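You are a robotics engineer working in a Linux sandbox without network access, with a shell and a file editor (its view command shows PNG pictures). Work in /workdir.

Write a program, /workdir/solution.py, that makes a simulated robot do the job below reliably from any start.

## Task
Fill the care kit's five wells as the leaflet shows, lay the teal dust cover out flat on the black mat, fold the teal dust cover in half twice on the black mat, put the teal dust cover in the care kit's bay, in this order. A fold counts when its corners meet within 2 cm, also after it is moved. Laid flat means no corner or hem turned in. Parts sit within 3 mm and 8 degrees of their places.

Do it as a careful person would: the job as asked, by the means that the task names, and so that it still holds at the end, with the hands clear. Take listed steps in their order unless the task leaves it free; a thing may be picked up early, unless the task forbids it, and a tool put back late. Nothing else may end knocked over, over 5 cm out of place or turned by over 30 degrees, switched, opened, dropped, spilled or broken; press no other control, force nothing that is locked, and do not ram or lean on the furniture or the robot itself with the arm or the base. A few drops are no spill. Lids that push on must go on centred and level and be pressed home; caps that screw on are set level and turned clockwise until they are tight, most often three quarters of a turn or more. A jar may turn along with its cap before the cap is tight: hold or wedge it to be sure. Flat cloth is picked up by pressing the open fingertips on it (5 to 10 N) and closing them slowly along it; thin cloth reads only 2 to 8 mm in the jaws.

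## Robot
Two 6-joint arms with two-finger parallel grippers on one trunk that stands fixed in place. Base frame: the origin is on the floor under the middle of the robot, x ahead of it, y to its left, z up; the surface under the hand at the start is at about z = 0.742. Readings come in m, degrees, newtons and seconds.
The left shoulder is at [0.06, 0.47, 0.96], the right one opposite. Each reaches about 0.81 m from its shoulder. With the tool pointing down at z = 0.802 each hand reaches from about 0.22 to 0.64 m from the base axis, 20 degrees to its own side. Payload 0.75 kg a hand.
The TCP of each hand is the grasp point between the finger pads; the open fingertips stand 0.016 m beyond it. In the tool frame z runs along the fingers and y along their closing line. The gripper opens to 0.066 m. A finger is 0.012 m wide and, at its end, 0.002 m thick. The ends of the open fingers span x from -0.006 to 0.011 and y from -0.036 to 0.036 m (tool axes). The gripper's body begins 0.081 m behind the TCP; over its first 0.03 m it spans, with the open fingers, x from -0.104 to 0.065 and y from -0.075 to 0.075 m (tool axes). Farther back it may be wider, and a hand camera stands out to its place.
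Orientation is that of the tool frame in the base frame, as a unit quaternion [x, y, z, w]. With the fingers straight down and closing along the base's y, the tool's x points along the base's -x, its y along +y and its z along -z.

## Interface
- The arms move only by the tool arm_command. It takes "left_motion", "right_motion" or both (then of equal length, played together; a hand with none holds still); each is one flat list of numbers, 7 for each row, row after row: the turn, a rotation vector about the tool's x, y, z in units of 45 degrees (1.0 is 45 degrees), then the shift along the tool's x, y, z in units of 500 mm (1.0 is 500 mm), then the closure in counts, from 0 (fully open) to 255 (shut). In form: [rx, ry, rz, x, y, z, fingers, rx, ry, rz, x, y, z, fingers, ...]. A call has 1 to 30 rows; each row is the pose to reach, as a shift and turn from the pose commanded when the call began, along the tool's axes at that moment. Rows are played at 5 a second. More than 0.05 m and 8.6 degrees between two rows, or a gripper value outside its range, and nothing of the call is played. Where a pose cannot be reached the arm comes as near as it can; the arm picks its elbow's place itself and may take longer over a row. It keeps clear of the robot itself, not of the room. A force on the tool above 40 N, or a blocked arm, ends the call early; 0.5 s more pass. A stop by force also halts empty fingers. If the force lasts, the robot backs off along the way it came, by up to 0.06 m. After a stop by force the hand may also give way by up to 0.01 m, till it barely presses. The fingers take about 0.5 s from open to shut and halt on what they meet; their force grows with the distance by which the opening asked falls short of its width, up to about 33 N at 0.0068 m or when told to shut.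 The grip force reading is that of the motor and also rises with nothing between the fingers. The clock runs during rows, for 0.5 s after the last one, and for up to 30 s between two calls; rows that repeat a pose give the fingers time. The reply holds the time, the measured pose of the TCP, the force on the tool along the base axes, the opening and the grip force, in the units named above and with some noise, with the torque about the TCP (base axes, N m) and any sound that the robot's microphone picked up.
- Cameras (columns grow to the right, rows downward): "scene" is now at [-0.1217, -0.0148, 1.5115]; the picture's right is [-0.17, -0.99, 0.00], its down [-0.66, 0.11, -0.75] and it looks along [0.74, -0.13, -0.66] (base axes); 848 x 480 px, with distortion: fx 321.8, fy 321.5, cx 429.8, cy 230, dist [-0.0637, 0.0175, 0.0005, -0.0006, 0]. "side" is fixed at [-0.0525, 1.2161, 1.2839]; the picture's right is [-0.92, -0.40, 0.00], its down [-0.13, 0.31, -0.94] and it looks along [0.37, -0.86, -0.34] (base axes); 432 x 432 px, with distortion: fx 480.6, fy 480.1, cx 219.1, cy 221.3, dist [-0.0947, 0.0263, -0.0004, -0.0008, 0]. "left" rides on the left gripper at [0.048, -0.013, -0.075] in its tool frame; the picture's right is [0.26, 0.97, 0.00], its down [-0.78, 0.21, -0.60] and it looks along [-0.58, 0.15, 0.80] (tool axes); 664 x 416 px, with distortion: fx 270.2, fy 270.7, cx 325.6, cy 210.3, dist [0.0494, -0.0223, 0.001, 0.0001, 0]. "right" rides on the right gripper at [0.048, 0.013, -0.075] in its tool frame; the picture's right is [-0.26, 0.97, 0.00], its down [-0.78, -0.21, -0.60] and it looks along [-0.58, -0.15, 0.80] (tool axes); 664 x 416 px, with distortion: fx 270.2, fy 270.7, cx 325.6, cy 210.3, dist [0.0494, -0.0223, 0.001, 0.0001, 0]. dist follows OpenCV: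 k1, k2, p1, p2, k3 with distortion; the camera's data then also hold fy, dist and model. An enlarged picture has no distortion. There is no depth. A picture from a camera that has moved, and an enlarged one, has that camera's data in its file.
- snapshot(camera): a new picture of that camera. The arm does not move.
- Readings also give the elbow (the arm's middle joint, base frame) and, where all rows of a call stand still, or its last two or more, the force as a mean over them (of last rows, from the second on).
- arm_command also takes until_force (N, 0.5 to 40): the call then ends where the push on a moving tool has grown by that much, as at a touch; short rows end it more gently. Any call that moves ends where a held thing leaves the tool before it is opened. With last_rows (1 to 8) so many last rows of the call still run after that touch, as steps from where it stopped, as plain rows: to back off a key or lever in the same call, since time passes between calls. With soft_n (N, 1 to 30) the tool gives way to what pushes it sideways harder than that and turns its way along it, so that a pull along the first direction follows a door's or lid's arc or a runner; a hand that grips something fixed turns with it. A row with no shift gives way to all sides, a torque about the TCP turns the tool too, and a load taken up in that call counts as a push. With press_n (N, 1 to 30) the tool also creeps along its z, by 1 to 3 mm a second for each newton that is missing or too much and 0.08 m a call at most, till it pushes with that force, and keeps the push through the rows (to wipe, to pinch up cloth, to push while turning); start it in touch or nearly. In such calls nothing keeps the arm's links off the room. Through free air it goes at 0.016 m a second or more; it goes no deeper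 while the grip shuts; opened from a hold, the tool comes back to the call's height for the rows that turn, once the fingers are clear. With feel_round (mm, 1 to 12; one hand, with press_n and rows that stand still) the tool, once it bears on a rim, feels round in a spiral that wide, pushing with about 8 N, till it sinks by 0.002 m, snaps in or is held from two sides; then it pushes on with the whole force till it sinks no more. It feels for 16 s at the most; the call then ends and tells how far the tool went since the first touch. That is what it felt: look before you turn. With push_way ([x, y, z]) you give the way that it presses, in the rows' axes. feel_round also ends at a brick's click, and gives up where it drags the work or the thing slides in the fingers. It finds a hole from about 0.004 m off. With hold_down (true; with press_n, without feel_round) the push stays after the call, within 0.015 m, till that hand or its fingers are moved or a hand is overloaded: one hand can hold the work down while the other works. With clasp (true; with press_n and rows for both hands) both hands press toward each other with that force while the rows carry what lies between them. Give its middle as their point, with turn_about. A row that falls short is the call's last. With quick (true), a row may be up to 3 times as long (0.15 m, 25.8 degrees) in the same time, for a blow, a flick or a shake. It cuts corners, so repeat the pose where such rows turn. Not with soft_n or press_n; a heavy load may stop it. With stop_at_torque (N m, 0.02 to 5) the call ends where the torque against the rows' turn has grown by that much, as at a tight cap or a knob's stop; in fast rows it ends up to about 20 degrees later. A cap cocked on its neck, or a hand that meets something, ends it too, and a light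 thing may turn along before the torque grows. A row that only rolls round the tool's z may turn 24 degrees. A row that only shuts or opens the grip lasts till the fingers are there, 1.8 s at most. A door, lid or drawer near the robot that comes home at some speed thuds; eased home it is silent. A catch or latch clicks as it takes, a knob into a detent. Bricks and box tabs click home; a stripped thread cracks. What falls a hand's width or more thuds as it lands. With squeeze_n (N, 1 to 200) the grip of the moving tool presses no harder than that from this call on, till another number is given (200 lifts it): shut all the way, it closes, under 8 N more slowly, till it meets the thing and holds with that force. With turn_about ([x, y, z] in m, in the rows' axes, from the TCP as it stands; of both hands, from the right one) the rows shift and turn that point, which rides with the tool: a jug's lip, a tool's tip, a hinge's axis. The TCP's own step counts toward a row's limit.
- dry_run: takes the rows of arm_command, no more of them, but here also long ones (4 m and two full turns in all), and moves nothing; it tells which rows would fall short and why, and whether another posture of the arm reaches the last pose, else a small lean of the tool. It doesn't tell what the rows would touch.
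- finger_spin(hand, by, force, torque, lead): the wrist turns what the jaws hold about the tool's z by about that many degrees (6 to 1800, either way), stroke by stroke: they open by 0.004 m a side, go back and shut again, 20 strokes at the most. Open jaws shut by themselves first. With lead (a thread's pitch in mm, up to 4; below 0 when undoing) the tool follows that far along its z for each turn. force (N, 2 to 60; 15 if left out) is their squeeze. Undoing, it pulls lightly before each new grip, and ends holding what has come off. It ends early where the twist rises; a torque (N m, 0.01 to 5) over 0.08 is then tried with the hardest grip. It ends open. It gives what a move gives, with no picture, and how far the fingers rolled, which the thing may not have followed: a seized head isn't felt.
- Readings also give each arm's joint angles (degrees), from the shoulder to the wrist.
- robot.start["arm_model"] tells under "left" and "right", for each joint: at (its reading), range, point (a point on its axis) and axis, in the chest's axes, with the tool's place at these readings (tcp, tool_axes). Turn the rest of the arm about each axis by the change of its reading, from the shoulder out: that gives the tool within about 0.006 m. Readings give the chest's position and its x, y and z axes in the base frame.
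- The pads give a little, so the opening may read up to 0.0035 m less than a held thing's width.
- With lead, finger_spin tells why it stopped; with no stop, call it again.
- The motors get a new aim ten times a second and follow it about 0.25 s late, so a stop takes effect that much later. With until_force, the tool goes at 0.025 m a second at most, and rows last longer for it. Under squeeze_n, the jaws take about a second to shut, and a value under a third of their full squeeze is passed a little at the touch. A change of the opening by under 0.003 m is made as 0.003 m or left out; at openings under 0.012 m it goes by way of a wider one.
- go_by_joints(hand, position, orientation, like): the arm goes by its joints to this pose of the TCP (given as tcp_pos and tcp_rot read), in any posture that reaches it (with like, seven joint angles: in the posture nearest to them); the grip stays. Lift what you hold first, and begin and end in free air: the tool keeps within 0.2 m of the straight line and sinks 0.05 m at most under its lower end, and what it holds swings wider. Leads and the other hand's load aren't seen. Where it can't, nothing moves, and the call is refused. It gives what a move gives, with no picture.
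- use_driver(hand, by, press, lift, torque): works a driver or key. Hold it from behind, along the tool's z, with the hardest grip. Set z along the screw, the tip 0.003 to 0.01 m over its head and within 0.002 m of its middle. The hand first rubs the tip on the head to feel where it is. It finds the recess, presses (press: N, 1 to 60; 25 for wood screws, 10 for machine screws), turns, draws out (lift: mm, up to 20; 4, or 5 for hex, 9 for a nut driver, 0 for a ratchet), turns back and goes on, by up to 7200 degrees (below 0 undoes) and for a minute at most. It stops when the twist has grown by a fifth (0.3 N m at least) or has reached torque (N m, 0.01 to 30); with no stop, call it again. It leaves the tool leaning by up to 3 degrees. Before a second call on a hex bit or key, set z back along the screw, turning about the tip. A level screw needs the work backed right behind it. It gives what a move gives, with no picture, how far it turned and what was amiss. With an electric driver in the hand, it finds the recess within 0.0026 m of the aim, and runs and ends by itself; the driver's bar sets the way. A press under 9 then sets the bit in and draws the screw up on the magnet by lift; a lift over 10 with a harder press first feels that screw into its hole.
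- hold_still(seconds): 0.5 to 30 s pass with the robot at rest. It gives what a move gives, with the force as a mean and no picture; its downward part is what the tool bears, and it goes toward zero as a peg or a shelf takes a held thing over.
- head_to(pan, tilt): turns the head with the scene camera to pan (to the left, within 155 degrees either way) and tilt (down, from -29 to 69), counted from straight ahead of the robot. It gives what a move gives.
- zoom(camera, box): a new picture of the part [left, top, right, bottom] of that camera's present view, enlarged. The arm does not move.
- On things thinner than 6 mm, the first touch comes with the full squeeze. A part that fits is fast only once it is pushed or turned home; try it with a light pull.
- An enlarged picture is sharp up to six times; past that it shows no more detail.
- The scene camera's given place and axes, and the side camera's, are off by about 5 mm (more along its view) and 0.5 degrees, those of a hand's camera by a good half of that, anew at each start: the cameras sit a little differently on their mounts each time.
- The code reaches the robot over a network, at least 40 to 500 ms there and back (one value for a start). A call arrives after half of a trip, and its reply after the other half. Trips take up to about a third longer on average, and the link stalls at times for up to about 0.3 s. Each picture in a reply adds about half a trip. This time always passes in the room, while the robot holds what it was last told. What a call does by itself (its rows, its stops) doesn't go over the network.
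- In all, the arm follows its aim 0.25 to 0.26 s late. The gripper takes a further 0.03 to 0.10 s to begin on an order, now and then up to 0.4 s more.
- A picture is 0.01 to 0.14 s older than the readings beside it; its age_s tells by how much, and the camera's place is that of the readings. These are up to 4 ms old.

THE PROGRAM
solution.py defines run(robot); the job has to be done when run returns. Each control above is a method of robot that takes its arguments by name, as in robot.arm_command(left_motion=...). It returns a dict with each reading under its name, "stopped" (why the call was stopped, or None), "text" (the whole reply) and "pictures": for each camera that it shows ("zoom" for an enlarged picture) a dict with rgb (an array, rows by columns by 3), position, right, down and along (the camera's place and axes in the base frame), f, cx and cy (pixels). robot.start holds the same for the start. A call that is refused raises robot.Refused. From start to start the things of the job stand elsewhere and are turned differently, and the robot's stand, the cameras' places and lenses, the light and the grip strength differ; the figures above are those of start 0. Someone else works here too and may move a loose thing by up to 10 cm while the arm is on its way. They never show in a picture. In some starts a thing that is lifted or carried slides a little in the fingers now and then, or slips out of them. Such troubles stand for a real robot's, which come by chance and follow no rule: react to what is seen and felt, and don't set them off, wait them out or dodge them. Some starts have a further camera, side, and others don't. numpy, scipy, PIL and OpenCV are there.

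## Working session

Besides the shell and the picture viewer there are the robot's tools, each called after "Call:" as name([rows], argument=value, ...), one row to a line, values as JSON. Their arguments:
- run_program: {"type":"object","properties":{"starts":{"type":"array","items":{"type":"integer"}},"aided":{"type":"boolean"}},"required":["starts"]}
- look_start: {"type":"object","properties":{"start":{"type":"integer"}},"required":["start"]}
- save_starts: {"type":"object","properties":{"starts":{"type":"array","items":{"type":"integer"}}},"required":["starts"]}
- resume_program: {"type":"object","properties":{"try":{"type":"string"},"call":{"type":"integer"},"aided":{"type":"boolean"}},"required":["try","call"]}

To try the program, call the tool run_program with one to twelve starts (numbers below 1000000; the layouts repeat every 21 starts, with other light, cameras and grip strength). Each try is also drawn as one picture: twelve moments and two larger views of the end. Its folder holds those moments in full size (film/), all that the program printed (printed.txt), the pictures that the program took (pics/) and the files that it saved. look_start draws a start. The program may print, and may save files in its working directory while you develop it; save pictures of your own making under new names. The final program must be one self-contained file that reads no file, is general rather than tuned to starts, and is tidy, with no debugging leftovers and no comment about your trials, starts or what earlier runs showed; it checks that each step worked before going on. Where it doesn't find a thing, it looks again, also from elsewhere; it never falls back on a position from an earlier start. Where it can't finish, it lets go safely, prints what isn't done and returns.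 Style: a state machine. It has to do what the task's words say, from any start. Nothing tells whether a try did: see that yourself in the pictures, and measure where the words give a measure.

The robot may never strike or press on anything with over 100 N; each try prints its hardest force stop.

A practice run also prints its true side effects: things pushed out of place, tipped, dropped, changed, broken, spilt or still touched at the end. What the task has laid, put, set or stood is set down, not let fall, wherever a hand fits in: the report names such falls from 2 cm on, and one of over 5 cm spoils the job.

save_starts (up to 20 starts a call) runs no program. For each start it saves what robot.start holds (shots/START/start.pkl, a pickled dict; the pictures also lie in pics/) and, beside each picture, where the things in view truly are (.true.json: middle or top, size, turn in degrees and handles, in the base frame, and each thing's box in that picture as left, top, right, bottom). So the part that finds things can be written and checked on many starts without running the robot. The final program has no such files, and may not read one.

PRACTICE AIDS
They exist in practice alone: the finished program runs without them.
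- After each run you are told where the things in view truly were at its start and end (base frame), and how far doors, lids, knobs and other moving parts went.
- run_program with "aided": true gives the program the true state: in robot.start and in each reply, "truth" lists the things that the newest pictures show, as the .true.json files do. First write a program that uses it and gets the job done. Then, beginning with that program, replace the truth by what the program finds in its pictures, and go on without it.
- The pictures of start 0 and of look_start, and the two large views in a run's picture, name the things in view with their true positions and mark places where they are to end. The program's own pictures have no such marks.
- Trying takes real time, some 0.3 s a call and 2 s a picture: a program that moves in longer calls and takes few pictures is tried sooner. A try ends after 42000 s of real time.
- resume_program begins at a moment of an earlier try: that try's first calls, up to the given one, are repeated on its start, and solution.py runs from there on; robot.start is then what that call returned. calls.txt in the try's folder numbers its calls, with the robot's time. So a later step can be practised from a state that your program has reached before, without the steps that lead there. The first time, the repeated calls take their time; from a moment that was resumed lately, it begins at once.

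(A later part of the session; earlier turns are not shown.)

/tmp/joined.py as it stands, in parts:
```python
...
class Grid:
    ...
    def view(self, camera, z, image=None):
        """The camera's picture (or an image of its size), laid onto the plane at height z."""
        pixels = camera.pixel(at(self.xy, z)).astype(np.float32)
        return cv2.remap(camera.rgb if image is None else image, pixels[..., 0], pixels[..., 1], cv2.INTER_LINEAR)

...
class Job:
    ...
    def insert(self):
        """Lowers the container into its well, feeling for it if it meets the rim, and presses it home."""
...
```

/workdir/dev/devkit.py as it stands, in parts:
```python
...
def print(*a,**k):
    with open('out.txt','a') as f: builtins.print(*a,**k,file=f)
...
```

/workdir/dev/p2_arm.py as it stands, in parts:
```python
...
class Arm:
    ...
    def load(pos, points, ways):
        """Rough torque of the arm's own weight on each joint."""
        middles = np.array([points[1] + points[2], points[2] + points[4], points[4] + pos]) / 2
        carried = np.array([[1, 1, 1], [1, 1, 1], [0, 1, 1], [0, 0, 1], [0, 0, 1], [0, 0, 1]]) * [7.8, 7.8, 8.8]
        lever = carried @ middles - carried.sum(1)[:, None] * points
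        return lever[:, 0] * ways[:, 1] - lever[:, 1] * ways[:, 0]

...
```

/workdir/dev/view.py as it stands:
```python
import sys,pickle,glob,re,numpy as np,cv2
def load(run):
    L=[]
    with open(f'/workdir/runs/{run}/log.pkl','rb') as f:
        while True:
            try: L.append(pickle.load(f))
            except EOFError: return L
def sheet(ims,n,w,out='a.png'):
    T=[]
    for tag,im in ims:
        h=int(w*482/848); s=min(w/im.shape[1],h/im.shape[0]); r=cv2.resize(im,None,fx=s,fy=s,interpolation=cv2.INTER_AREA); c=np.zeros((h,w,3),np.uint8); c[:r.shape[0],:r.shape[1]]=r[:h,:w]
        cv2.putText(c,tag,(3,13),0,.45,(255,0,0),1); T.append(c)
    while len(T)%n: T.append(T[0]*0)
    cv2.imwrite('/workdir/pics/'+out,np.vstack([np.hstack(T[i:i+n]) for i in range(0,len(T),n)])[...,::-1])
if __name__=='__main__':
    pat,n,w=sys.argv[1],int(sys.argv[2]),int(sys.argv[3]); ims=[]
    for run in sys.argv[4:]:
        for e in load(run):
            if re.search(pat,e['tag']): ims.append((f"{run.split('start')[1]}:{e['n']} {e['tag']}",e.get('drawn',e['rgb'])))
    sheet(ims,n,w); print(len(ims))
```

```bash
cd /workdir/dev; cat devkit.py exp52.py exp54.py; cat p7_stroke.py
```

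```text
# ================= DEV
import pickle, time, os, json, io, glob
np.set_printoptions(precision=4,suppress=True,linewidth=200)
class Spy:
    def __init__(s,robot): s._r=robot; s.start=robot.start; s.Refused=robot.Refused; s.n=0; s.truth=robot.start.get('truth'); s.t=robot.start.get('t',0); s.last=robot.start
    def __getattr__(s,k):
        f=getattr(s._r,k)
        def g(**kw):
            s.n+=1; r=f(**kw)
            if r.get('truth'): s.truth=r['truth']
            if 't' in r: s.t=r['t']; s.last=r
            if r.get('stopped'): print('   [stopped]',s.n,r['stopped'])
            for line in str(r.get('text','')).split('\n'):
                if 'out of reach' in line and k!='dry_run': print('   [reply]',s.n,line[:200])
            for key in r:
                if 'short' in key or 'sound' in key or 'hear' in key: print('   [reply]',s.n,key,r[key])
            return r
        return g
    def thing(s,n):
        for t in s.truth or []:
            if n in t['name']: return t
LOG=[]
def keep(job,cam,tag,**kw):
    d=dict(cam.__dict__); d.update(tag=tag,n=job.rig.robot.n,truth=job.rig.robot.truth,poses={h:(*job.rig[h].pose,job.rig[h].opening) for h in HANDS},**kw)
    with open('log.pkl','ab') as f: pickle.dump(d,f)
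    return cam
def start_key(robot):
    s=robot.start['pictures']['scene']; return '%.1f_%.1f_%.1f'%(s['f'],s['cx'],s['cy'])
def ckpt(job,**kw):
    rig=job.rig; spy=rig.robot; rig.robot=None; head=rig.head
    if head is not None: rig.head=copy.copy(head); rig.head.rgb=None
    with open('ckpt_%d.pkl'%spy.n,'wb') as f: pickle.dump(dict(key=np.r_[spy.t,spy.last['left_tcp_pos'],spy.last['right_tcp_pos']],n=spy.n,blob=dumps(job),kw=kw),f)
    rig.robot=spy; rig.head=head
class _P(pickle.Pickler):
    def persistent_id(s,o):
        if isinstance(o,type) and globals().get(o.__name__) is o and o.__module__==Job.__module__: return o.__name__
class _U(pickle.Unpickler):
    def persistent_load(s,n): return globals()[n]
def dumps(o):
    b=io.BytesIO(); _P(b,protocol=2).dump(o); return b.getvalue()
def loads(b): return _U(io.BytesIO(b)).load()
def resumed(robot):
    st=robot.start; key=np.r_[st['t'],st['left_tcp_pos'],st['right_tcp_pos']]; best=None
    for fn in glob.glob('/workdir/runs/*/ckpt_*.pkl'):
        d=pickle.load(open(fn,'rb')); e=abs(d['key']-key)@np.r_[.01,np.ones(6)]
        if best is None or e<best[0]: best=e,fn,d
    print('resumed from',best[:2]); job=loads(best[2]['blob']); spy=Spy(robot); spy.n=best[2]['n']; job.rig.robot=spy; job.rig.note(dict(st,stopped=None)); job.kw=best[2]['kw']
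    return spy,job,job.rig
def use_cal(job,fn):
    d=pickle.load(open(fn,'rb')); rig=job.rig
    for h in HANDS: rig[h].fit=d[h]
    job.mat=Mat(*d['mat']); rig.head_turn,rig.head_shift=d['head']; rig.look('scene')
def quick_setup(robot):
    if robot.start['t']>0: return resumed(robot)
    spy=Spy(robot); job=Job(spy); rig=job.rig; fn='/workdir/dev/cache/cal_%s.pkl'%start_key(robot)
    job.survey()
    if os.path.exists(fn): use_cal(job,fn)
    else:
        job.calibrate(); d={h:rig[h].fit for h in HANDS}; d['mat']=(job.mat.centre,job.mat.turn); d['head']=(rig.head_turn,rig.head_shift)
        pickle.dump(d,open('cal_%s.pkl'%start_key(robot),'wb'))
    return spy,job,rig
def dev_blocks(job):
    c=job.mat.centre; job.kit=Kit([.3285,c[1]-.395],0)
    return [job.kit.block]+[block_of(ITEMS[k],job.kit.seat(k)) for k in range(5)]+(find_leaflet(job.rig.head,job.mat) or [Block(c+[.33,0.03],.85,half=(.1,.25)),Block(c+[.37,0.03],1.01,half=(.08,.25))])
def gaps(job,tag):
    t=job.rig.robot.thing('cover')
    if t is None: return print(tag,'no truth')
    C=np.array(t['own_corners']); D=length(C[:,None]-C[None]); P=length(C[:,None,:2]-C[None,:,:2])
    print('G %-9s n%d t%.0f top %.3f rel %s max %.0f plan %.0f sides %s w %s'%(tag,job.rig.robot.n,job.rig.robot.t,t['top_z'],np.round((C-np.r_[C[:,:2].mean(0),MAT_Z])*1e3).astype(int).tolist(),D.max()*1e3,P.max()*1e3,np.round(length(C-np.roll(C,-1,0))*1e3).astype(int),[round(job.rig[h].opening*1e3,1) for h in HANDS]))
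def mine(job):
    """true corners in the program's frame"""
    C=own(job.rig.robot); c=job.mat.centre[1]; c=min((.12,.07,-.08,-.18),key=lambda v:abs(v-c)); return np.c_[job.mat.place(C[:,:2]-[.48,c]),C[:,2]]
def frame(job,tag,origin=None,bay=False):
    if job.rig.robot.thing('cover') is None or job.along is None or tag in('ridge','hanging'): return
    C=mine(job); F=np.array([job.along,job.out]) if not(bay or tag=='laid') else np.array([[0,1],[-SIDE[job.turner],0]])
    o=C[:,:2].mean(0) if origin is None else origin[:2]; R=np.c_[(C[:,:2]-o)@F.T,C[:,2]-MAT_Z]*1e3
    if tag=='strip':
        i=int(np.argmin(C[:,0])); job.order=[i,i^1,3-(i^1),3-i]
    R=R[getattr(job,'order',[0,1,2,3])]; print('F %-8s'%tag,R.round().astype(int).tolist(),'w',[round(job.rig[h].opening*1e3,1) for h in HANDS])
def own(spy): return np.array(spy.thing('cover')['own_corners'])
def status(rig,h,goal=None,tag=''):
    a=rig[h]; p,R=a.pose
    print('%s n%d t%.1f %s tip'%(tag,rig.robot.n,rig.robot.t,h[0]),a.tip,'' if goal is None else 'err %s %s dq %s'%(((p-goal[0])*1e3).round(1),np.degrees(rotvec(R@goal[1].T)).round(1),np.degrees(a.q-a.solve(*goal,a.q)).round(2)),'F',a.force,'w',a.opening,lean(rig,h))

import builtins
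def print(*a,**k):
    with open('out.txt','a') as f: builtins.print(*a,**k,file=f)
def cover(spy):
    t=spy.thing('cover')
    return None if t is None else 'open %.2f top %.3f corners %s'%(t['lies_open'],t['top_z'],t['own_corners'])
_send=Rig.send
def _logged_send(self,tracks,**o):
    ok=_send(self,tracks,**o)
    with open('joints.pkl','ab') as f:
        pickle.dump(dict(n=self.robot.n,ok=ok,moved=list(tracks),**{h:(self[h].aim.copy(),self[h].q.copy(),self[h].force,np.array(self.robot.last[h+'_torque']),self[h].adrift,self[h].jacobian(*[self[h].chain(self[h].q)[i] for i in (0,2,3)]),self[h].load(*[self[h].chain(self[h].q)[i] for i in (0,2,3)])) for h in HANDS}),f)
    return ok
Rig.send=_logged_send
def variant(tag):
    for k in range(100):
        try: os.mkdir('/workdir/dev/cache/var_%s_%d'%(tag,k)); return k
        except FileExistsError: pass
def lean(rig,h): R=rig[h].pose[1]; return 'bank %.2f tilt %.2f'%(np.degrees(np.arcsin(R[2,1])),np.degrees(np.arcsin(R[2,0])))
def corners_txt(spy):
    t=spy.thing('cover')
    if t is None: return None
    C=np.array(t['own_corners']); return 'open %.2f top %.3f %s sides %s diag %s'%(t['lies_open'],t['top_z'],C.tolist(),length(C-np.roll(C,-1,0)).round(3),length(C[:2]-C[2:]).round(3))
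PICS={'hover':False,'down':False,'lift':True}
def item_truth(spy,k):
    t=spy.thing(('tub','bottle','tap tube','gun','vial')[k] if k else 'grease tub'); return t and (t['centre'],t['tilt'])
def in_hand(job):
    t=item_truth(job.rig.robot,job.number); l=job.load
    return t and 'true-believed %s tilt %s believed %.1f'%(((np.array(t[0])-middle_of(l.item,l.place))*1e3).round(0),t[1],np.degrees(np.arccos(min(1,l.place.axis[2]))))
def hook(kind,*a):
    if kind=='kit': job,cam,sh=a; keep(job,cam,'kit'); print('  kit',job.kit.centre,round(job.kit.turn,2),sh.round(2),'true bay',(job.rig.robot.thing('bay') or {}).get('top'))
    elif kind=='left': keep(a[0],a[1],'left')
    elif kind=='seated' and (length(a[2])>.004 or a[3]<.38): job,k,d,sh=a; print('  seated?',k,(d*1e3).round(1),round(sh,2),item_truth(job.rig.robot,k))
    elif kind=='found':
        job,k,f=a
        if job.places[k].axis[2]<.99 or max(x[0] for x in f)<1.5: print('  found',k,[round(x[0],2) for x in f],job.places[k],item_truth(job.rig.robot,k))
    elif kind=='plan': v=a[0].move; print('  PLAN',a[0].number,v.name,'packs' if v.packs else v.goal,'lean %.0f az %.0f > %.0f'%(np.degrees(np.arccos(min(1,-v.take[2,2]))),azimuth_of(v.take),azimuth_of(v.put)))
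    elif kind=='grasp': job,cam,p,q,sh=a; keep(job,cam,'grasp%d%s'%(job.number,job.move.name[0])); print('  hover shift',((q.foot-p.foot)*1e3).round(1),'share %.2f'%sh,q.axis,item_truth(job.rig.robot,job.number))
    elif kind=='at': job,pose=a; print('  at err',((job.load.arm.pose[0]-pose[0])*1e3).round(1),'hold',job.load.foot,job.load.axis)
    elif kind=='over': job,cam=a; keep(job,cam,'over%d%s'%(job.number,job.move.name[0]),load=tuple(job.load.place)); print('  over w %.4f'%job.load.arm.opening,in_hand(job))
    elif kind=='review': l,m,f,sw=a; print('  review match %.2f slide %.1f swing %d'%(m,(f-l.foot)@l.axis*1e3,sw))
    elif kind in('held','home'):
        job=a[0]; cam=a[1]; keep(job,cam,'%s%d%s'%(kind,job.number,job.move.name[0]),load=tuple(job.load.place)); print('  ',kind,in_hand(job))
    elif kind=='astray': rig,h,q=a; print('  ASTRAY',h,np.degrees(rig[h].q-q).round(1))
    elif kind=='wells': job,k,sh=a; print('  wells',((k.seat(job.number).foot-job.kit.seat(job.number).foot)*1e3).round(1),round(k.turn-job.kit.turn,2),sh.round(2))
    elif kind=='lowered': job,p=a; l=job.load; print('  lowered %.3f err'%p.foot[2],((l.place.foot-p.foot)*1e3).round(1),'tilt',np.degrees(l.place.axis[:2]).round(1),'F',l.arm.force,'w',l.arm.opening)
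    elif kind=='felt': print('  FELT',in_hand(a[0]))
    elif kind in('hover','down','shut','lift'):
        rig,P=a
        for h,p in P.items():
            if kind=='hover': print('  PINCH',h,'cost %.2f'%p.cost,p.point,'w %.3f az %.0f tilt %.0f'%(p.opening,p.azimuth,p.tilt),p.layers,p.still)
            else: status(rig,h,None,'  '+kind+' off %s'%((rig[h].pose[0]-p.pose(.035*(kind=='lift'),None if kind=='down' else 0)[0])*1e3).round(1))
            if PICS.get(kind): keep(JOB,rig.look(h),kind+h[0])
    elif kind=='open':
        rig,P=a; print('  opened',corners_txt(rig.robot))
        for h in P: keep(JOB,rig.look(h),kind+h[0])
    elif kind=='see':
        job,cam,tag=a; keep(job,cam,tag); print('SEE',tag,job.rig.robot.n,corners_txt(job.rig.robot),'area',job.cloth and round(job.cloth.area,4))
        if tag in('strip','rough','packet'): gaps(job,tag); print('   rect',job.cloth.rectangle())
    elif kind=='stage': gaps(a[0],a[1]); frame(a[0],a[1])
    elif kind=='note': print('  ',*a)
    elif kind=='eye':
        job,h,tag=a; keep(job,job.rig.look(h),tag,along=job.along,out=job.out,turner=h,mat=(job.mat.centre,job.mat.turn)); frame(job,tag,job.rig[h].tip)
    elif kind=='both':
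        job,h,tag=a; tip=job.rig[h].tip; kw=dict(along=job.along,out=job.out,tail=job.tail,turner=h,mat=(job.mat.centre,job.mat.turn))
        keep(job,job.rig.enlarge(np.array([tip+[dx,dy,dz] for dx in(-.08,.08) for dy in(-.1,.1) for dz in(-.02,.03)])),tag+'H',**kw)
        keep(job,job.rig.look(h),tag,**kw); frame(job,tag,tip)
    elif kind=='corner':
        job,cam,tag,near,c=a; keep(job,cam,tag); F=np.array([job.along,job.out]); print('  corner',tag,'-guess',((c-near)@F.T*1e3).round()); frame(job,tag,c)
    elif kind=='stack':
        job,tag=a; C=mine(job); c=C.mean(0); frame(job,tag,None,tag=='bay')
        if length(C-c).max()<.06:
            keep(job,job.rig.enlarge(at(c[:2]+[[-.08,-.1],[.06,.1],[-.08,.1],[.06,-.1]],MAT_Z)),'stack'+tag)
            if tag=='bay':
                travel(job.rig,{'right':leaned(job.rig['right'],at(c[:2]+[.035,-.03],MAT_Z+.075),attitude(-45))},job.blocks,FULL_OPENING); keep(job,job.rig.look('right'),'close'); job.park()
    elif kind=='jib':
        job,O,ex,ey=a; F=np.array([at(ex,0),at(unit(ey),0),UP]); O=at(O,MAT_Z)
        print('  JIB tip',(F@(job.rig['right'].tip-O)*1e3).round().astype(int),'corners',((own(job.rig.robot)-O)@F.T*1e3).round().astype(int).tolist())
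    elif kind=='half':
        job=a[0]; m=(job.rig['left'].tip+job.rig['right'].tip)/2; keep(job,job.rig.enlarge(np.array([m+[dx,dy,dz] for dx in(-.17,.15) for dy in(-.27,.27) for dz in(0,-.1)])),'half'); gaps(job,'half')
    elif kind=='ridge':
        gaps(a[0],'ridge')
    elif kind=='hanging' and not PICS.get('hanging'): gaps(a[0],'hanging')
    elif kind=='hanging':
        job=a[0]; m=(job.rig['left'].tip+job.rig['right'].tip)/2; d=job.rig['left'].tip-m; d=d+unit(d)*.04; keep(job,job.rig.enlarge(np.array([m+d+[0,0,.02],m-d+[0,0,.02],m+d+[-.02,0,-.19],m-d+[-.02,0,-.19]])),'hanging'); gaps(job,'hanging')
    elif kind=='hung':
        job=a[0]; y=job.mat.centre[1]; keep(job,job.rig.enlarge(np.array([[.205,y-.28,1.02],[.205,y+.28,1.02],[.205,y,.72]])),'hung'); print('HUNG',corners_txt(job.rig.robot),[job.rig[h].opening for h in HANDS])
    elif kind=='laid':
        job=a[0]; C=mine(job); print('LAID',[(np.round((C[np.argmin(length(C-job.rig[h].tip))]-job.rig[h].tip)*[1,SIDE[h],1]*1e3).tolist(),round(job.rig[h].opening*1e3,1)) for h in HANDS])
    elif kind=='folded':
        job,goals=a
        for h in goals: status(job.rig,h,None,'  folded goal %s'%goals[h]); keep(job,job.rig.look(h),'folded'+h[0])
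        print('  ',corners_txt(job.rig.robot))
    elif kind=='bay':
        job=a[0]; x,y=job.kit.bay; keep(job,job.rig.enlarge(at([[x-.25,y-.16],[x-.25,y+.16],[x+.2,y-.16],[x+.2,y+.16]],MAT_Z)),'bay'); print('BAY',corners_txt(job.rig.robot)); gaps(job,'bay')
ITEM_STATES=('next_item','search','plan_item','grasp','deliver','set_down','insert','recover_item')
def drive(job,state,limit,until=()):
    global JOB; JOB=job; spy=job.rig.robot; import traceback; fails=0
    while state and spy.t<limit and state not in until:
        print('== STATE',state,spy.n,'t %.0f'%spy.t); ckpt(job,state=state)
        try: state=getattr(job,state)()
        except Trouble as e:
            print('SLIP' if isinstance(e,Slip) else 'TROUBLE',e); fails+=1
            state=None if state.startswith('recover') or fails>9 else 'recover_item' if state in ITEM_STATES else 'recover'
        except Exception: print(traceback.format_exc()); break
    print('== END',state,spy.n,spy.t); ckpt(job,state=state); return state
def clear_items(job):
    rig=job.rig; arm=rig['left']; c=job.mat.centre[1]; P=[]
    for k in range(5):
        t=item_truth(rig.robot,k)
        if t and t[0][1]<c+.42: P.append((np.array(t[0][:2]),ITEMS[k].radius))
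    path=[]
    for p,r in sorted(P,key=lambda e:-e[0][1]):
        w=ITEMS[0].radius; a=p-[0,r+.018]; b=np.array([np.clip(p[0],.33,.66),c+.45])
        path+=[leaned(arm,at(s,z),attitude(-90,0),.58) for s,z in((a,.87),(a,.752),(b,.752),(b-[0,.02],.87))]
    if not path: return
    try:
        travel(rig,{'left':path[0]},job.blocks,.006)
        for i in range(0,len(path),4):
            if not rig.move({'left':path[i:i+4]},.22): rig.move({'left':[lifted(arm,arm.pose,.9)]})
    except Trouble as e: print('clear',e)
    job.park()
_flat=Job.lies_flat
Job.lies_flat=lambda self,cloth,slack: cloth.area>.975*CLOTH.prod() and (_flat(self,cloth,.022) or self.ironed)
def run(robot):
    global JOB,PEG,CREASE_OPENING
    spy,job,rig=quick_setup(robot); JOB=job; PICS.clear()
    V=((.020,.046),(.028,.046),(.020,.054),(.028,.054))
    k=variant('r110'); job.blocks=dev_blocks(job); clear_items(job); limit=spy.t+480; state='inspect'
    while spy.t<limit and state:
        PEG,CREASE_OPENING=V[k%4]; print('F CYCLE',V[k%4]); k+=1
        if drive(job,state,limit+60,('fold_once',))!='fold_once': return
        state=drive(job,'fold_once',limit+250,('recover','inspect'))
        job.second=False
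        if state is None:
            job.tail=mine(job)[:,:2].mean(0); state='unfold'
def run(robot):
    global JOB
    spy,job,rig=quick_setup(robot); JOB=job; PICS.clear(); job.far=None
    job.park(); job.see_cloth('inspect')
    drive(job,'fold_once',spy.t+300,('recover','inspect'))


class Stroke:
    """One finger pins the layers down, by bite inside a corner, while the other sweeps along the way out to its tip."""

    def __init__(self, arm, corner, out, bite, layers, steepest, still, tilt):
        self.arm, self.corner, self.out, self.bite = arm, corner, out, bite
        self.steepest, self.still, self.tilt = math.radians(steepest), still, tilt
        self.pin, self.pile = corner - bite * out, min(LAYER * layers, 0.007)
        self.azimuth, self.widest = heading(out) + 90 * still, min(bite + 0.011, 0.062)

    def pose(self, opening, sweeping=0.0, rise=0.0):
        """The pose at this opening, with the sweeping finger so high above the mat, or as near to that as it comes."""
        bank = float(np.clip(math.atan2(self.pile - sweeping, max(opening, 0.004)), -self.steepest, self.steepest))
        height = self.pile - opening * math.sin(bank) / 2 + 0.002 * abs(math.sin(bank))
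        height += 0.005 * abs(math.sin(math.radians(self.tilt))) + rise
        return tip_pose(at(self.pin + self.out * opening * math.cos(bank) / 2, MAT_Z + height),
                        attitude(self.azimuth, self.tilt, self.still * math.degrees(bank)))

    def carried(self, spot, height, turn):
        """The pose with the shut fingers at this spot, turned by so much and as upright as the reach allows."""
        return leaned(self.arm, at(spot, MAT_Z + height), attitude(self.azimuth + turn), 0.58)


def plan_stroke(rig, name, corner, out, bite, layers, blocks, onward=None):
    """The best stroke for this hand at the corner; onward gives the poses that it must then be able to go through."""
    arm, options, bank = rig[name], [], min(6 * layers, 24)
    for off, share, still, tilt in itertools.product(range(-32, 33, 8), (1, 0.75, 0.5), (1, -1), range(-48, 49, 4)):
        stroke = Stroke(arm, corner, way(heading(out) + off), bite, layers, share * bank, still, tilt)
        swing = wrap(stroke.azimuth - arm.bearing(corner))
        if abs(swing) < 165 and arm.stretch(*stroke.pose(0.0)) < 0.588:
            poses = [stroke.pose(opening) for opening in (stroke.widest, 0.015, 0.0)]
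            stretch = max(arm.stretch(*pose) for pose in poses)
            cost = (off / 14) ** 2 + 4 * (1 - share) + (tilt / 25) ** 2 + (swing / 80) ** 2 + 80 * max(stretch - 0.57, 0)
            options += [(cost, stroke, poses)] * bool(stretch < 0.588)
    for bend, (_, stroke, poses) in itertools.product((0.5, 0.3), sorted(options, key=lambda option: option[0])):
        if any(hand_gap(pose, opening, blocks) < 0.004 or least_gap([DECK], pose[0] + BODY_POINTS @ pose[1].T) < 0.02
               for pose, opening in zip(poses, (stroke.widest, 0.015, 0.0))):
            continue
        postures = [arm.posture(*pose) for pose in poses]
        if all(q is not None and abs(q[5]) < 2.88 and q[4] > bend and forearm_gap(arm, q, blocks) > 0.01 for q in postures):
            try:
                if onward is not None:
                    rig.trace({name: onward(stroke)}, 0.2, 60, {name: postures[-1]})
                return stroke
            except Trouble:
                continue
    raise Trouble(f"the {name} hand cannot work at the corner at {np.round(corner, 3)}")


def play_strokes(rig, strokes, keys):
    """Takes the hands through keys of (rows to get there, share of the widest opening, the sweeping finger's
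    height over the pinning one or None for on the mat, height of both, force)."""
    tracks, shares = {}, []
    for name, stroke in strokes.items():
        arm, postures = rig[name], [rig[name].q]
        marks = np.array([(share, 0.0 if over is None else stroke.pile + over, *rest) for _, share, over, *rest in keys])
        steps = np.vstack([np.linspace(a, b, key[0] + 1)[1:] for a, b, key in zip(marks, marks[1:], keys[1:])])
        for share, sweeping, rise, _ in steps:
            q = arm.solve(*stroke.pose(share * stroke.widest, sweeping, rise), postures[-1])
            postures.append(postures[-1] if q is None else q)
        tracks[name], shares = rig.aims(name, postures), steps[:, 0]
        for row, q, (share, _, _, force) in zip(tracks[name], postures[1:], steps):
            pos, _, points, ways = arm.chain(q)
            row[:6] -= force * Arm.jacobian(pos, points, ways)[2] / STIFFNESS
            row[6] = counts(share * stroke.widest)
    done = 0
    while done < len(shares) and not rig.send({name: track[done:] for name, track in tracks.items()}):
        reached = np.mean([rig[name].opening / stroke.widest for name, stroke in strokes.items()])
        done = max(done + 3, int(np.argmin(abs(shares - reached))))


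def scoop(rig, stroke, blocks, least):
    """Shuts the jaws on a raised edge, from below and without pressing down; False if they hold less than this thickness."""
    name = stroke.arm.name
    travel(rig, {name: stroke.pose(stroke.widest, 0.0, 0.045)}, blocks, stroke.widest)
    hook("stroke", rig, {name: stroke}, "over")
    rig.move({name: [stroke.pose(stroke.widest, -0.002, 0.004)]}, 0.04)
    hook("stroke", rig, {name: stroke}, "down")
    play_strokes(rig, {name: stroke}, [(0, 1, -0.009, 0.004, 0), (6, 0.55, -0.006, 0.004, 0), (5, 0.1, 0, 0.004, 0)])
    rig.jaws([name], 0.0)
    hook("stroke", rig, {name: stroke}, "shut")
    return stroke.arm.opening > least


def iron(rig, strokes, blocks):
    """Pins the cloth with shut fingers and opens them, so that one strokes the corner out flat."""
    travel(rig, {name: stroke.pose(0.0, stroke.pile, 0.04) for name, stroke in strokes.items()}, blocks, 0.0, 0.8)
    play_strokes(rig, strokes, [(0, 0, 0, 0.04, 0), (5, 0, 0, 0, 0), (1, 0, 0, 0, PRESS)])
    play_strokes(rig, strokes, [(0, 0, 0, 0, PRESS), (3, 0.3, 0.003, 0, PRESS), (7, 1, 0.003, 0, PRESS)])
    rig.move({name: [stroke.pose(stroke.widest, stroke.pile, 0.045)] for name, stroke in strokes.items()}, 0.08)
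    hook("stroke", rig, strokes, "ironed")
```

```bash
cd /workdir/dev; cat p6_cloth.py t2.py; cat p1_base.py | sed -n 1,168p
```

```text
# ---------------------------------------------------------------- seeing the cloth

CLOTH = np.array([0.30, 0.44])  # along x and y, once it is laid out
STRIP, PACKET = CLOTH / [2, 1], CLOTH / 2
HEM_SPAN, DIAGONAL_SPAN = 0.422, 0.485  # between two pinches, when the cloth is taut
CLOTH_Z = MAT_Z + 0.0012

Tip = collections.namedtuple("Tip", "point inward angle clutter")


def teal(camera):
    """Mask of the cloth's colour."""
    red, green, blue = cv2.split(cv2.GaussianBlur(camera.rgb.astype(np.float32), (0, 0), 0.8))
    cyan = np.minimum(green, blue)
    return (cyan - red > 0.24 * cyan + 4) & (abs(green - blue) < 0.55 * (np.maximum(green, blue) - red))


def dark_lines(camera, mask):
    """The thin shadows that hems and folds throw on the cloth below them, from 0 to 1."""
    value = cv2.GaussianBlur(np.log(camera.rgb[..., 1:].astype(np.float32).mean(2) + 3), (0, 0), 1.0)
    xx, yy, xy = (cv2.Sobel(value, -1, dx, dy, ksize=3) / 4 for dx, dy in ((2, 0), (0, 2), (1, 1)))
    ridge = (xx + yy) / 2 + np.hypot((xx - yy) / 2, xy)
    within = cv2.erode(mask.astype(np.uint8), np.ones((5, 5), np.uint8)) > 0
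    grain = max(float(np.median(ridge[within])), 0.002) if within.any() else 1.0
    return cv2.dilate(np.clip(ridge / (3 * grain) - 1, 0, 1) * within, np.ones((3, 3), np.uint8))


class Outline:
    """The cloth's silhouette and the lines within it, laid onto the mat's plane."""

    def __init__(self, camera, contour, z):
        self.cut_off = bool(((contour < 2) | (contour > camera.size - 3)).any())
        points = camera.ground(ndimage.gaussian_filter1d(contour, 1.0, axis=0, mode="wrap"), z)[:, :2]
        if cv2.contourArea(points.astype(np.float32), True) < 0:
            points = points[::-1]
        closed = np.vstack([points, points[:1]])
        run = np.r_[0, np.cumsum(length(np.diff(closed, axis=0)))]
        marks = np.arange(0, run[-1], 0.001)
        self.points = np.c_[np.interp(marks, run, closed[:, 0]), np.interp(marks, run, closed[:, 1])]
        self.area = cv2.contourArea(points.astype(np.float32))
        self.grid = Grid(points.min(0) - 0.06, points.max(0) + 0.06, 0.001)
        self.mask = self.grid.fill(points)
        self.centre = self.grid.xy[self.mask].mean(0)
        self.depth = self.grid.cell * (ndimage.distance_transform_edt(self.mask) - ndimage.distance_transform_edt(~self.mask))
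        seen = cv2.fillPoly(np.zeros(camera.rgb.shape[:2], np.uint8), [contour.astype(np.int32)], 1)
        self.lines = self.grid.view(camera, z, dark_lines(camera, seen))
        self.tips = self.find_tips()

    def inside(self, xy):
        """How far inside the silhouette these points lie; below zero outside."""
        return self.grid.read(self.depth, xy, -0.06, 1)

    def find_tips(self):
        """The places where the silhouette comes to a point."""
        def opening_angle(reach):
            ahead, behind = (np.roll(self.points, k, 0) - self.points for k in (-reach, reach))
            angle = np.arctan2((normal_of(ahead) * behind).sum(1), (ahead * behind).sum(1)) % (2 * np.pi)
            return np.degrees(angle), unit(unit(ahead) + unit(behind))

        wide, inward = opening_angle(25)
        angle = 0.6 * wide + 0.4 * opening_angle(8)[0]
        tips = []
        for i in np.flatnonzero((angle == ndimage.minimum_filter1d(angle, 51, mode="wrap")) & (angle < 150)):
            near = self.mask & (length(self.grid.xy - self.points[i]) < 0.035)
            tips.append(Tip(self.points[i], inward[i], angle[i], float(self.lines[near].mean()) if near.any() else 1.0))
        return tips

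    def hem_between(self, start, end):
        """The likeliest hem from one point to another: the share of it that shows, and its length."""
        along, offsets = np.linspace(start, end, int(length(end - start) / 0.004)), np.arange(-0.06, 0.0601, 0.002)
        step = length(along[1] - along[0])
        places = along[:, None] + offsets[:, None] * normal_of(unit(end - start))
        shows = np.maximum(self.grid.read(self.lines, places, 0.0, 1), abs(self.inside(places)) < 0.003)
        moves = np.arange(-2, 3)
        detour = 2 * (np.hypot(1, moves * 0.002 / step) - 1)
        cost, origins = abs(offsets) * 1000, []
        for row in shows[1:]:
            options = np.array([np.roll(np.r_[cost, [1e3] * 2], move)[:-2] for move in moves]) + detour[:, None]
            origins.append(moves[options.argmin(0)])
            cost = options.min(0) + 1 - row
        path = [int(np.argmin(cost + abs(offsets) * 1000))]
        for origin in reversed(origins):
            path.append(path[-1] - origin[path[-1]])
        path = np.array(path[::-1])
        rise = np.diff(ndimage.gaussian_filter1d(offsets[path], 2, mode="nearest"))
        return float(shows[np.arange(len(path)), path].mean()), float(np.hypot(step, rise).sum())

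    def long_hems(self):
        """Pairs of tips that look like the ends of a long hem, as (doubt, left tip, right tip), best first."""
        found = []
        for one, two in itertools.combinations([tip for tip in self.tips if tip.angle < 135], 2):
            if CLOTH[1] - 0.09 < length(one.point - two.point) < CLOTH[1] + 0.025:
                share, span = self.hem_between(one.point, two.point)
                ends = sum(2 * tip.clutter + max(0.0, tip.angle - 100) / 100 for tip in (one, two))
                far_side = (one.point[0] + two.point[0]) / 2 > self.centre[0] + 0.02
                doubt = 4 * (1 - share) + 20 * max(0.0, abs(span - CLOTH[1] + 0.005) - 0.01) + ends + 0.3 * far_side
                found.append((doubt, *sorted((one, two), key=lambda tip: -tip.point[1])))
        return sorted(found, key=lambda hem: hem[0])

    def box(self):
        """Corners of the tightest rectangle: near left, far left, far right, near right."""
        corners = cv2.boxPoints(cv2.minAreaRect(self.points.astype(np.float32))).astype(float)
        return corners[[np.argmax(corners @ way(direction)) for direction in (135, 45, -45, -135)]]

    def rectangle(self):
        """Middle of the tightest rectangle, the direction of its long sides, and its width and length."""
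        middle, sides, turn = cv2.minAreaRect(self.points.astype(np.float32))
        return np.array(middle), way(turn if sides[0] > sides[1] else turn + 90), np.sort(sides)

    def edge(self, point, direction):
        """Where the silhouette ends along the direction, near this point."""
        steps = np.arange(-0.05, 0.05, 0.0005)
        within = steps[self.inside(point + steps[:, None] * direction) > 0]
        if not len(within):
            raise Trouble("the dust cover does not lie as it should")
        return point + direction * within.max()

    def corners(self):
        """The silhouette's outermost points toward the corners of its box."""
        box = self.box()
        outward = unit(box - np.roll(box, 1, 0)) + unit(box - np.roll(box, -1, 0))
        return self.points[np.argmax(self.points @ outward.T, 0)]

    def hem_corners(self):
        """The corners as the hems near them point to them; a curled tip does not mislead here."""
        box = self.box()
        ways = np.stack([unit(box - np.roll(box, turn, 0)) for turn in (1, -1)], 1)
        return np.array([sum(out * (self.edge(corner - 0.055 * other, out) @ out) for out, other in (pair, pair[::-1]))
                         for corner, pair in zip(self.corners(), ways)])

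    def outer_corner(self, near, along, out):
        """Where the outermost of the stacked hems meet, near this point; along and out are their outward ways."""
        end = self.edge(near - 0.04 * out, along) @ along
        flank = self.points[(abs(self.points @ along - end + 0.012) < 0.02) & (abs((self.points - near) @ out) < 0.06)]
        if not len(flank):
            raise Trouble("the dust cover does not lie as it should")
        return along * end + out * (flank @ out).max()

    def tip_at(self, point):
        near = self.grid.xy[self.mask & (length(self.grid.xy - point) < 0.035)]
        return Tip(point, unit(near.mean(0) - point), 360 * len(near) * self.grid.cell ** 2 / (math.pi * 0.035 ** 2), 0.0)

    def bite(self, spot, jaw_way, widest):
        """Middle and opening of jaws that close through the spot: astride the cloth, or else across its nearer edge."""
        steps, direction = np.arange(-0.06, 0.0601, 0.001), way(jaw_way)
        lines = spot + steps[:, None, None] * direction + np.array([[-0.006], [0.0], [0.006]]) * normal_of(direction)
        free = (self.inside(lines) < 0).all(1)
        low, high = max(steps[free & (steps < 0)], default=-0.06), min(steps[free & (steps > 0)], default=0.06)
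        if high - low < 0.052:
            return spot + direction * (low + high) / 2, min(high - low + 0.018, 0.064)
        edge, sign = (low, 1) if -low < high else (high, -1)
        return spot + direction * (edge + sign * (widest / 2 - 0.007)), widest


def find_cloth(camera, z=CLOTH_Z):
    mask = cv2.morphologyEx(teal(camera).astype(np.uint8), cv2.MORPH_OPEN, np.ones((2, 2), np.uint8))
    mask = cv2.morphologyEx(mask, cv2.MORPH_CLOSE, np.ones((3, 3), np.uint8))
    contours = [c[:, 0].astype(float) for c in cv2.findContours(mask, cv2.RETR_EXTERNAL, cv2.CHAIN_APPROX_NONE)[0]
                if len(c) > 20]
    contours = [c for c in contours if (camera.ray(c)[:, 2] < -0.2).all() and camera.ground(c, z)[:, 0].min() < 0.8]
    if not contours:
        return None
    outline = Outline(camera, max(contours, key=lambda c: cv2.contourArea(c.astype(np.float32))), z)
    return outline if outline.area > 0.003 else None
from mock47 import *
import view
ims=[]
for run in sys.argv[1:]:
  for e in view.load(run):
    if e['tag'] not in('downH','astrideH'): continue
    cam=Camera.__new__(Camera); cam.__dict__.update(e); h=OTHER[e['far']]; p,R,w=e['poses'][h]; tip=p+R@TIP
    a=unit(R[:2,1]); o=-unit(R[:2,2]); 
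    u,v=np.meshgrid(np.arange(-.05,.05,.000125),np.arange(.02,-.03,-.000125))
    P=at(tip[:2]+u[...,None]*a+v[...,None]*o,MAT_Z+.002); px=cam.pixel(P).astype(np.float32)
    im=cv2.remap(cam.rgb,px[...,0],px[...,1],cv2.INTER_CUBIC); im=np.clip(im*1.5,0,255).astype(np.uint8)
    for k in range(-20,21,5):
        y=int((.02-k*.001)/.000125); cv2.line(im,(380,y),(420,y),(255,0,0),1); cv2.putText(im,str(k),(425,y+4),0,.4,(255,0,0))
    ims.append((run,im))
view.sheet(ims,2,800)
"""Packs a care kit with two arms: five containers into their wells, then the dust cover, spread and folded, into the bay."""
import collections
import copy
import itertools
import math

import cv2
import numpy as np
from scipy import ndimage
from scipy.optimize import least_squares, minimize
from scipy.spatial.transform import Rotation

HANDS = ("left", "right")
SIDE = {"left": 1.0, "right": -1.0}
OTHER = {"left": "right", "right": "left"}
UP = np.array([0.0, 0.0, 1.0])

MAT_Z = 0.742
TABLE_Z = MAT_Z - 0.002
MAT_HALF = np.array([0.2, 0.25])
TABLE_EDGE = 0.23  # from the middle of the mat toward the robot
FULL_OPENING = 0.066
TIP = np.array([0.003, 0.0, 0.016])  # middle of the fingers' ends, in the tool frame
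CAMERA_PLACE = np.array([0.048, 0.0, -0.075])


class Trouble(Exception):
    """A step did not work."""


# ---------------------------------------------------------------- geometry

def unit(v):
    v = np.asarray(v, float)
    return v / np.maximum(np.linalg.norm(v, axis=-1, keepdims=True), 1e-12)


def length(v):
    return np.linalg.norm(v, axis=-1)


def rot(vector):
    return cv2.Rodrigues(np.asarray(vector, float))[0]


def rotvec(matrix):
    return Rotation.from_matrix(matrix).as_rotvec()


def cross(a, b):
    return a[..., [1, 2, 0]] * b[..., [2, 0, 1]] - a[..., [2, 0, 1]] * b[..., [1, 2, 0]]


def at(xy, z):
    """Points of the plane, set at height z."""
    xy = np.asarray(xy, float)[..., :2]
    return np.concatenate([xy, np.broadcast_to(np.asarray(z, float)[..., None], xy.shape[:-1] + (1,))], -1)


def heading(v):
    return math.degrees(math.atan2(v[1], v[0]))


def way(degrees):
    return np.array([math.cos(math.radians(degrees)), math.sin(math.radians(degrees))])


def wrap(degrees, period=360.0):
    return (degrees + period / 2) % period - period / 2


def normal_of(v):
    """The plane vector turned a quarter turn to the left."""
    v = np.asarray(v, float)
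    return np.stack([-v[..., 1], v[..., 0]], -1)


def attitude(azimuth, tilt=0.0, bank=0.0):
    """Tool axes: fingers down, swung by tilt toward the azimuth and by bank to its left; jaws close across it."""
    a, t, b = np.radians([azimuth, tilt, bank])
    return rot([0, 0, a]) @ rot([b, 0, 0]) @ rot([0, -t, 0]) @ np.diag([-1.0, 1.0, -1.0])


class Camera:
    """One picture, with its lens and pose."""

    def __init__(self, picture):
        self.rgb = picture["rgb"]
        self.pos = np.array(picture["position"], float)
        u, _, v = np.linalg.svd(np.array([picture["right"], picture["down"], picture["along"]], float).T)
        self.axes = u @ v
        self.focal = np.array([picture["f"], picture.get("fy", picture["f"])], float)
        self.centre = np.array([picture["cx"], picture["cy"]], float)
        self.lens = np.array(picture.get("dist", np.zeros(5)), float)
        self.size = np.array(self.rgb.shape[1::-1])

    def placed(self, axes, pos):
        other = copy.copy(self)
        other.axes, other.pos = axes, pos
        return other

    def _distort(self, x, y):
        k1, k2, p1, p2, k3 = self.lens
        r2 = np.minimum(x * x + y * y, 3.0)
        gain = 1 + r2 * (k1 + r2 * (k2 + r2 * k3))
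        return x * gain + 2 * p1 * x * y + p2 * (r2 + 2 * x * x), y * gain + p1 * (r2 + 2 * y * y) + 2 * p2 * x * y

    def pixel(self, points):
        local = (np.asarray(points, float) - self.pos) @ self.axes
        depth = np.maximum(local[..., 2], 1e-3)
        return np.stack(self._distort(local[..., 0] / depth, local[..., 1] / depth), -1) * self.focal + self.centre

    def local_ray(self, pixels):
        seen = (np.asarray(pixels, float) - self.centre) / self.focal
        x, y = seen[..., 0], seen[..., 1]
        for _ in range(6):
            dx, dy = self._distort(x, y)
            x, y = x + seen[..., 0] - dx, y + seen[..., 1] - dy
        return unit(np.stack([x, y, np.ones_like(x)], -1))

    def ray(self, pixels):
        return self.local_ray(pixels) @ self.axes.T

    def ground(self, pixels, z):
        ray = self.ray(pixels)
        return self.pos + ray * ((z - self.pos[2]) / ray[..., 2])[..., None]

    def shows(self, points, margin=0.0):
        pixels = self.pixel(points)
        ahead = (np.asarray(points) - self.pos) @ self.axes[:, 2] > 0.02
        return ahead & (pixels >= margin).all(-1) & (pixels <= self.size - 1 - margin).all(-1)

    def light(self):
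        """The picture in linear light."""
        return (self.rgb.astype(np.float32) / 255) ** 2.2


def sample(image, pixels, outside=np.nan, order=1):
    return ndimage.map_coordinates(image, [pixels[..., 1], pixels[..., 0]], order=order, cval=outside, output=float)


class Grid:
    """A raster over the table: rows run along x, columns along y."""

    def __init__(self, low, high, cell):
        self.low, self.cell = np.asarray(low, float), cell
        self.shape = tuple(np.ceil((np.asarray(high) - self.low) / cell).astype(int))
        self.xy = self.place(np.stack(np.indices(self.shape), -1))

    def place(self, index):
        return self.low + np.asarray(index, float) * self.cell

    def index(self, xy):
        return (np.asarray(xy, float)[..., :2] - self.low) / self.cell

    def read(self, image, xy, outside=0.0, order=0):
        return sample(image, np.atleast_2d(self.index(xy))[..., ::-1], outside, order)

    def view(self, camera, z, image=None):
        """The camera's picture (or an image of its size), laid onto the plane at height z."""
        pixels = camera.pixel(at(self.xy, z)).astype(np.float32)
        return cv2.remap(camera.rgb if image is None else image, pixels[..., 0], pixels[..., 1], cv2.INTER_LINEAR)

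    def fill(self, polygon):
        mask = np.zeros(self.shape, np.uint8)
        cv2.fillPoly(mask, [np.round(self.index(polygon)[:, ::-1] * 16).astype(np.int32)], 1, shift=4)
        return mask > 0
```

```bash
cd /workdir/dev; python3 view.py 'bared|ridge2|strip' 4 480 115_start4 116_start4; python3 - <<'E'
import sys; sys.path.insert(0,'.')
import view
e=[e for e in view.load('115_start4') if e['tag']=='hanging2'][0]
print([t for t in e['truth'] if 'cover' in t['name']])
E
sed -n 200,335p p2_arm.py
```

```text
8
[{'name': 'teal dust cover', 'centre': [0.23, 0.042, 0.909], 'corners': [[0.238, 0.124, 0.807], [0.202, -0.036, 0.9], [0.252, -0.026, 0.803], [0.26, 0.116, 0.812]], 'top_z': 1.016, 'own_corners': [[0.238, 0.124, 0.807], [0.26, 0.116, 0.812], [0.235, 0.119, 0.813], [0.236, 0.11, 0.807]], 'lies_open': 0.06}]
                    raise Trouble(f"the {name} hand is held up on its way")

    def motion(self, name, rows):
        """Rows of joint aims and a grip, in the form that the robot takes."""
        origin, frame = self[name].chain(self[name].aim)[:2]
        poses = [self[name].chain(row)[:2] for row in rows]
        return np.ravel([np.r_[np.degrees(rotvec(frame.T @ axes)) / 45, (pos - origin) @ frame / 0.5, row[6]]
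                         for (pos, axes), row in zip(poses, rows)]).tolist()

    def allows(self, name, postures):
        """True unless the robot would hold the arm back on this track, for the sake of its own body."""
        rows = self.aims(name, postures)
        rows = rows[::-math.ceil(len(rows) / 30)][::-1]
        return "fall short" not in self.robot.dry_run(**{name + "_motion": self.motion(name, rows)})["text"]

    def send(self, tracks, **options):
        """Plays rows of joint aims and a grip, one list for each hand. False if the robot stopped early."""
        rows = {name: [np.r_[self[name].aim, self[name].grip]] for name in tracks}
        for k in range(len(next(iter(tracks.values())))):
            parts = 1
            for name, track in tracks.items():
                before, after = self[name].chain(rows[name][-1]), self[name].chain(track[k])
                turn = math.degrees(length(rotvec(before[1].T @ after[1])))
                parts = max(parts, math.ceil(length(after[0] - before[0]) / 0.048), math.ceil(turn / 8.3))
            for name, track in tracks.items():
                rows[name] += list(np.linspace(rows[name][-1], track[k], parts + 1)[1:])
        total = len(next(iter(rows.values()))) - 1
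        size = math.ceil(total / math.ceil(total / 30))
        for first in range(1, total + 1, size):
            motions = {name + "_motion": self.motion(name, track[first:first + size]) for name, track in rows.items()}
            reply = self.note(self.robot.arm_command(**motions, **options))
            for name, track in rows.items():
                last = track[first:first + size][-1]
                self[name].aim, self[name].grip = last[:6], last[6]
            if self.stopped:
                for arm in (self[name] for name in (HANDS if reply["stopped"] else rows)):
                    arm.aim, arm.adrift = arm.q - arm.play(arm.q)[0], True
                return False
        return True

    def trace(self, paths, speed, spin, begin=None):
        """Joint readings, row by row, that take each hand along its path of poses; the hands keep in step."""
        postures = {name: [begin[name] if begin else self[name].q] for name in paths}
        now = {name: self[name].true_chain(postures[name][0])[:2] for name in paths}
        legs = len(next(iter(paths.values())))
        spans = []
        for leg in range(legs):
            span = 1e-6
            for name, path in paths.items():
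                start, goal = path[leg - 1] if leg else now[name], path[leg]
                span = max(span, length(goal[0] - start[0]) / speed,
                           math.degrees(length(rotvec(start[1].T @ goal[1]))) / spin)
            spans.append(span)
        times = np.r_[0, np.cumsum(spans)]
        for moment in np.linspace(0, times[-1], max(1, math.ceil(times[-1] / 0.2)) + 1)[1:]:
            leg = min(int(np.searchsorted(times, moment)) - 1, legs - 1)
            for name, path in paths.items():
                pose = blend(path[leg - 1] if leg else now[name], path[leg], (moment - times[leg]) / spans[leg])
                q = self[name].solve(*pose, postures[name][-1])
                if q is None:
                    raise Trouble(f"the {name} hand cannot reach {np.round(pose[0], 3)}")
                postures[name].append(q)
        return postures

    def aims(self, name, postures, opening=None):
        """Rows that lead each joint by as much as it will trail."""
        arm, rows = self[name], []
        grips = np.linspace(arm.grip, arm.grip if opening is None else counts(opening), len(postures))[1:]
        for before, q, closure in zip(postures, postures[1:], grips):
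            sag, trail = arm.play(q)
            rows.append(np.r_[q - sag + trail * np.clip((q - before) / 0.0008, -1, 1), closure])
        return rows

    def move(self, paths, speed=0.18, spin=36.0, opening=None, **options):
        """Takes hands along straight legs through the given true poses. False if the robot stopped early."""
        return self.follow(self.trace(paths, speed, spin), opening, **options)

    def follow(self, postures, opening=None, **options):
        openings = opening if isinstance(opening, dict) else dict.fromkeys(postures, opening)
        return self.send({name: self.aims(name, track, openings[name]) for name, track in postures.items()}, **options)

    def creep(self, name, goal, rows=1):
        """Rows to a near goal that lead each joint by as much as it trails now, if it goes on the same way."""
        arm = self[name]
        q = arm.solve(*goal, arm.q)
        if q is None:
            raise Trouble(f"the {name} hand cannot reach {np.round(goal[0], 3)}")
        sag, trail = arm.play(arm.q)
        error = q - arm.q
        lead = (arm.aim + sag - arm.q) * np.sign(error)
        lead = np.where(lead > 0.5 * trail, np.minimum(lead, 2 * trail), 0.85 * trail) * np.sign(error)
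        return [np.r_[np.where(abs(error) > 0.0006, step - arm.play(step)[0] + lead, arm.aim), arm.grip]
                for step in np.linspace(arm.q, q, rows + 1)[1:]]

    def settle(self, goals, within=0.0008, tries=4):
        """Works off what is left between the hands and their goals, in free air."""
        for _ in range(tries):
            tracks = {name: self.creep(name, (pos, axes)) for name, (pos, axes) in goals.items()
                      if length(self[name].pose[0] - pos) > within or length(rotvec(self[name].pose[1].T @ axes)) > 0.012}
            if not tracks or not self.send(tracks):
                return

    def jaws(self, names, opening, rows=1, **options):
        """Changes the opening over so many rows while the arms hold their aims."""
        tracks = {name: [np.r_[self[name].aim, closure]
                         for closure in np.linspace(self[name].grip, counts(opening), rows + 1)[1:]] for name in names}
        return self.send(tracks, **options)

    def turn_head(self, pan, tilt):
        self.note(self.robot.head_to(pan=pan, tilt=tilt))
        self.wait(0.5)

    def _true_camera(self, name, picture):
        camera = Camera(picture)
        if name == "scene":
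            return camera.placed(camera.axes @ self.head_turn, camera.pos + camera.axes @ self.head_shift)
        arm = self[name]
        camera.mount = arm.read_axes.T @ camera.axes, (camera.pos - arm.read_pos) @ arm.read_axes
        camera.q, camera.opening = arm.q, arm.opening
        camera.axes, camera.pos = arm.camera_pose(arm.q, camera.mount)
        return camera

    def look(self, name):
        camera = self._true_camera(name, self.robot.snapshot(camera=name)["pictures"][name])
        if name == "scene":
            self.head = camera
        return camera

    def enlarge(self, points, margin=6):
        """An enlarged picture from the head camera that holds all these points."""
        pixels = self.head.pixel(points)
        low = np.clip(pixels.min(0) - margin, 0, self.head.size - 21)
        high = np.clip(pixels.max(0) + margin, low + 20, self.head.size - 1)
        reply = self.robot.zoom(camera="scene", box=[int(v) for v in (*low, *high)])
        return self._true_camera("scene", reply["pictures"]["zoom"])
```

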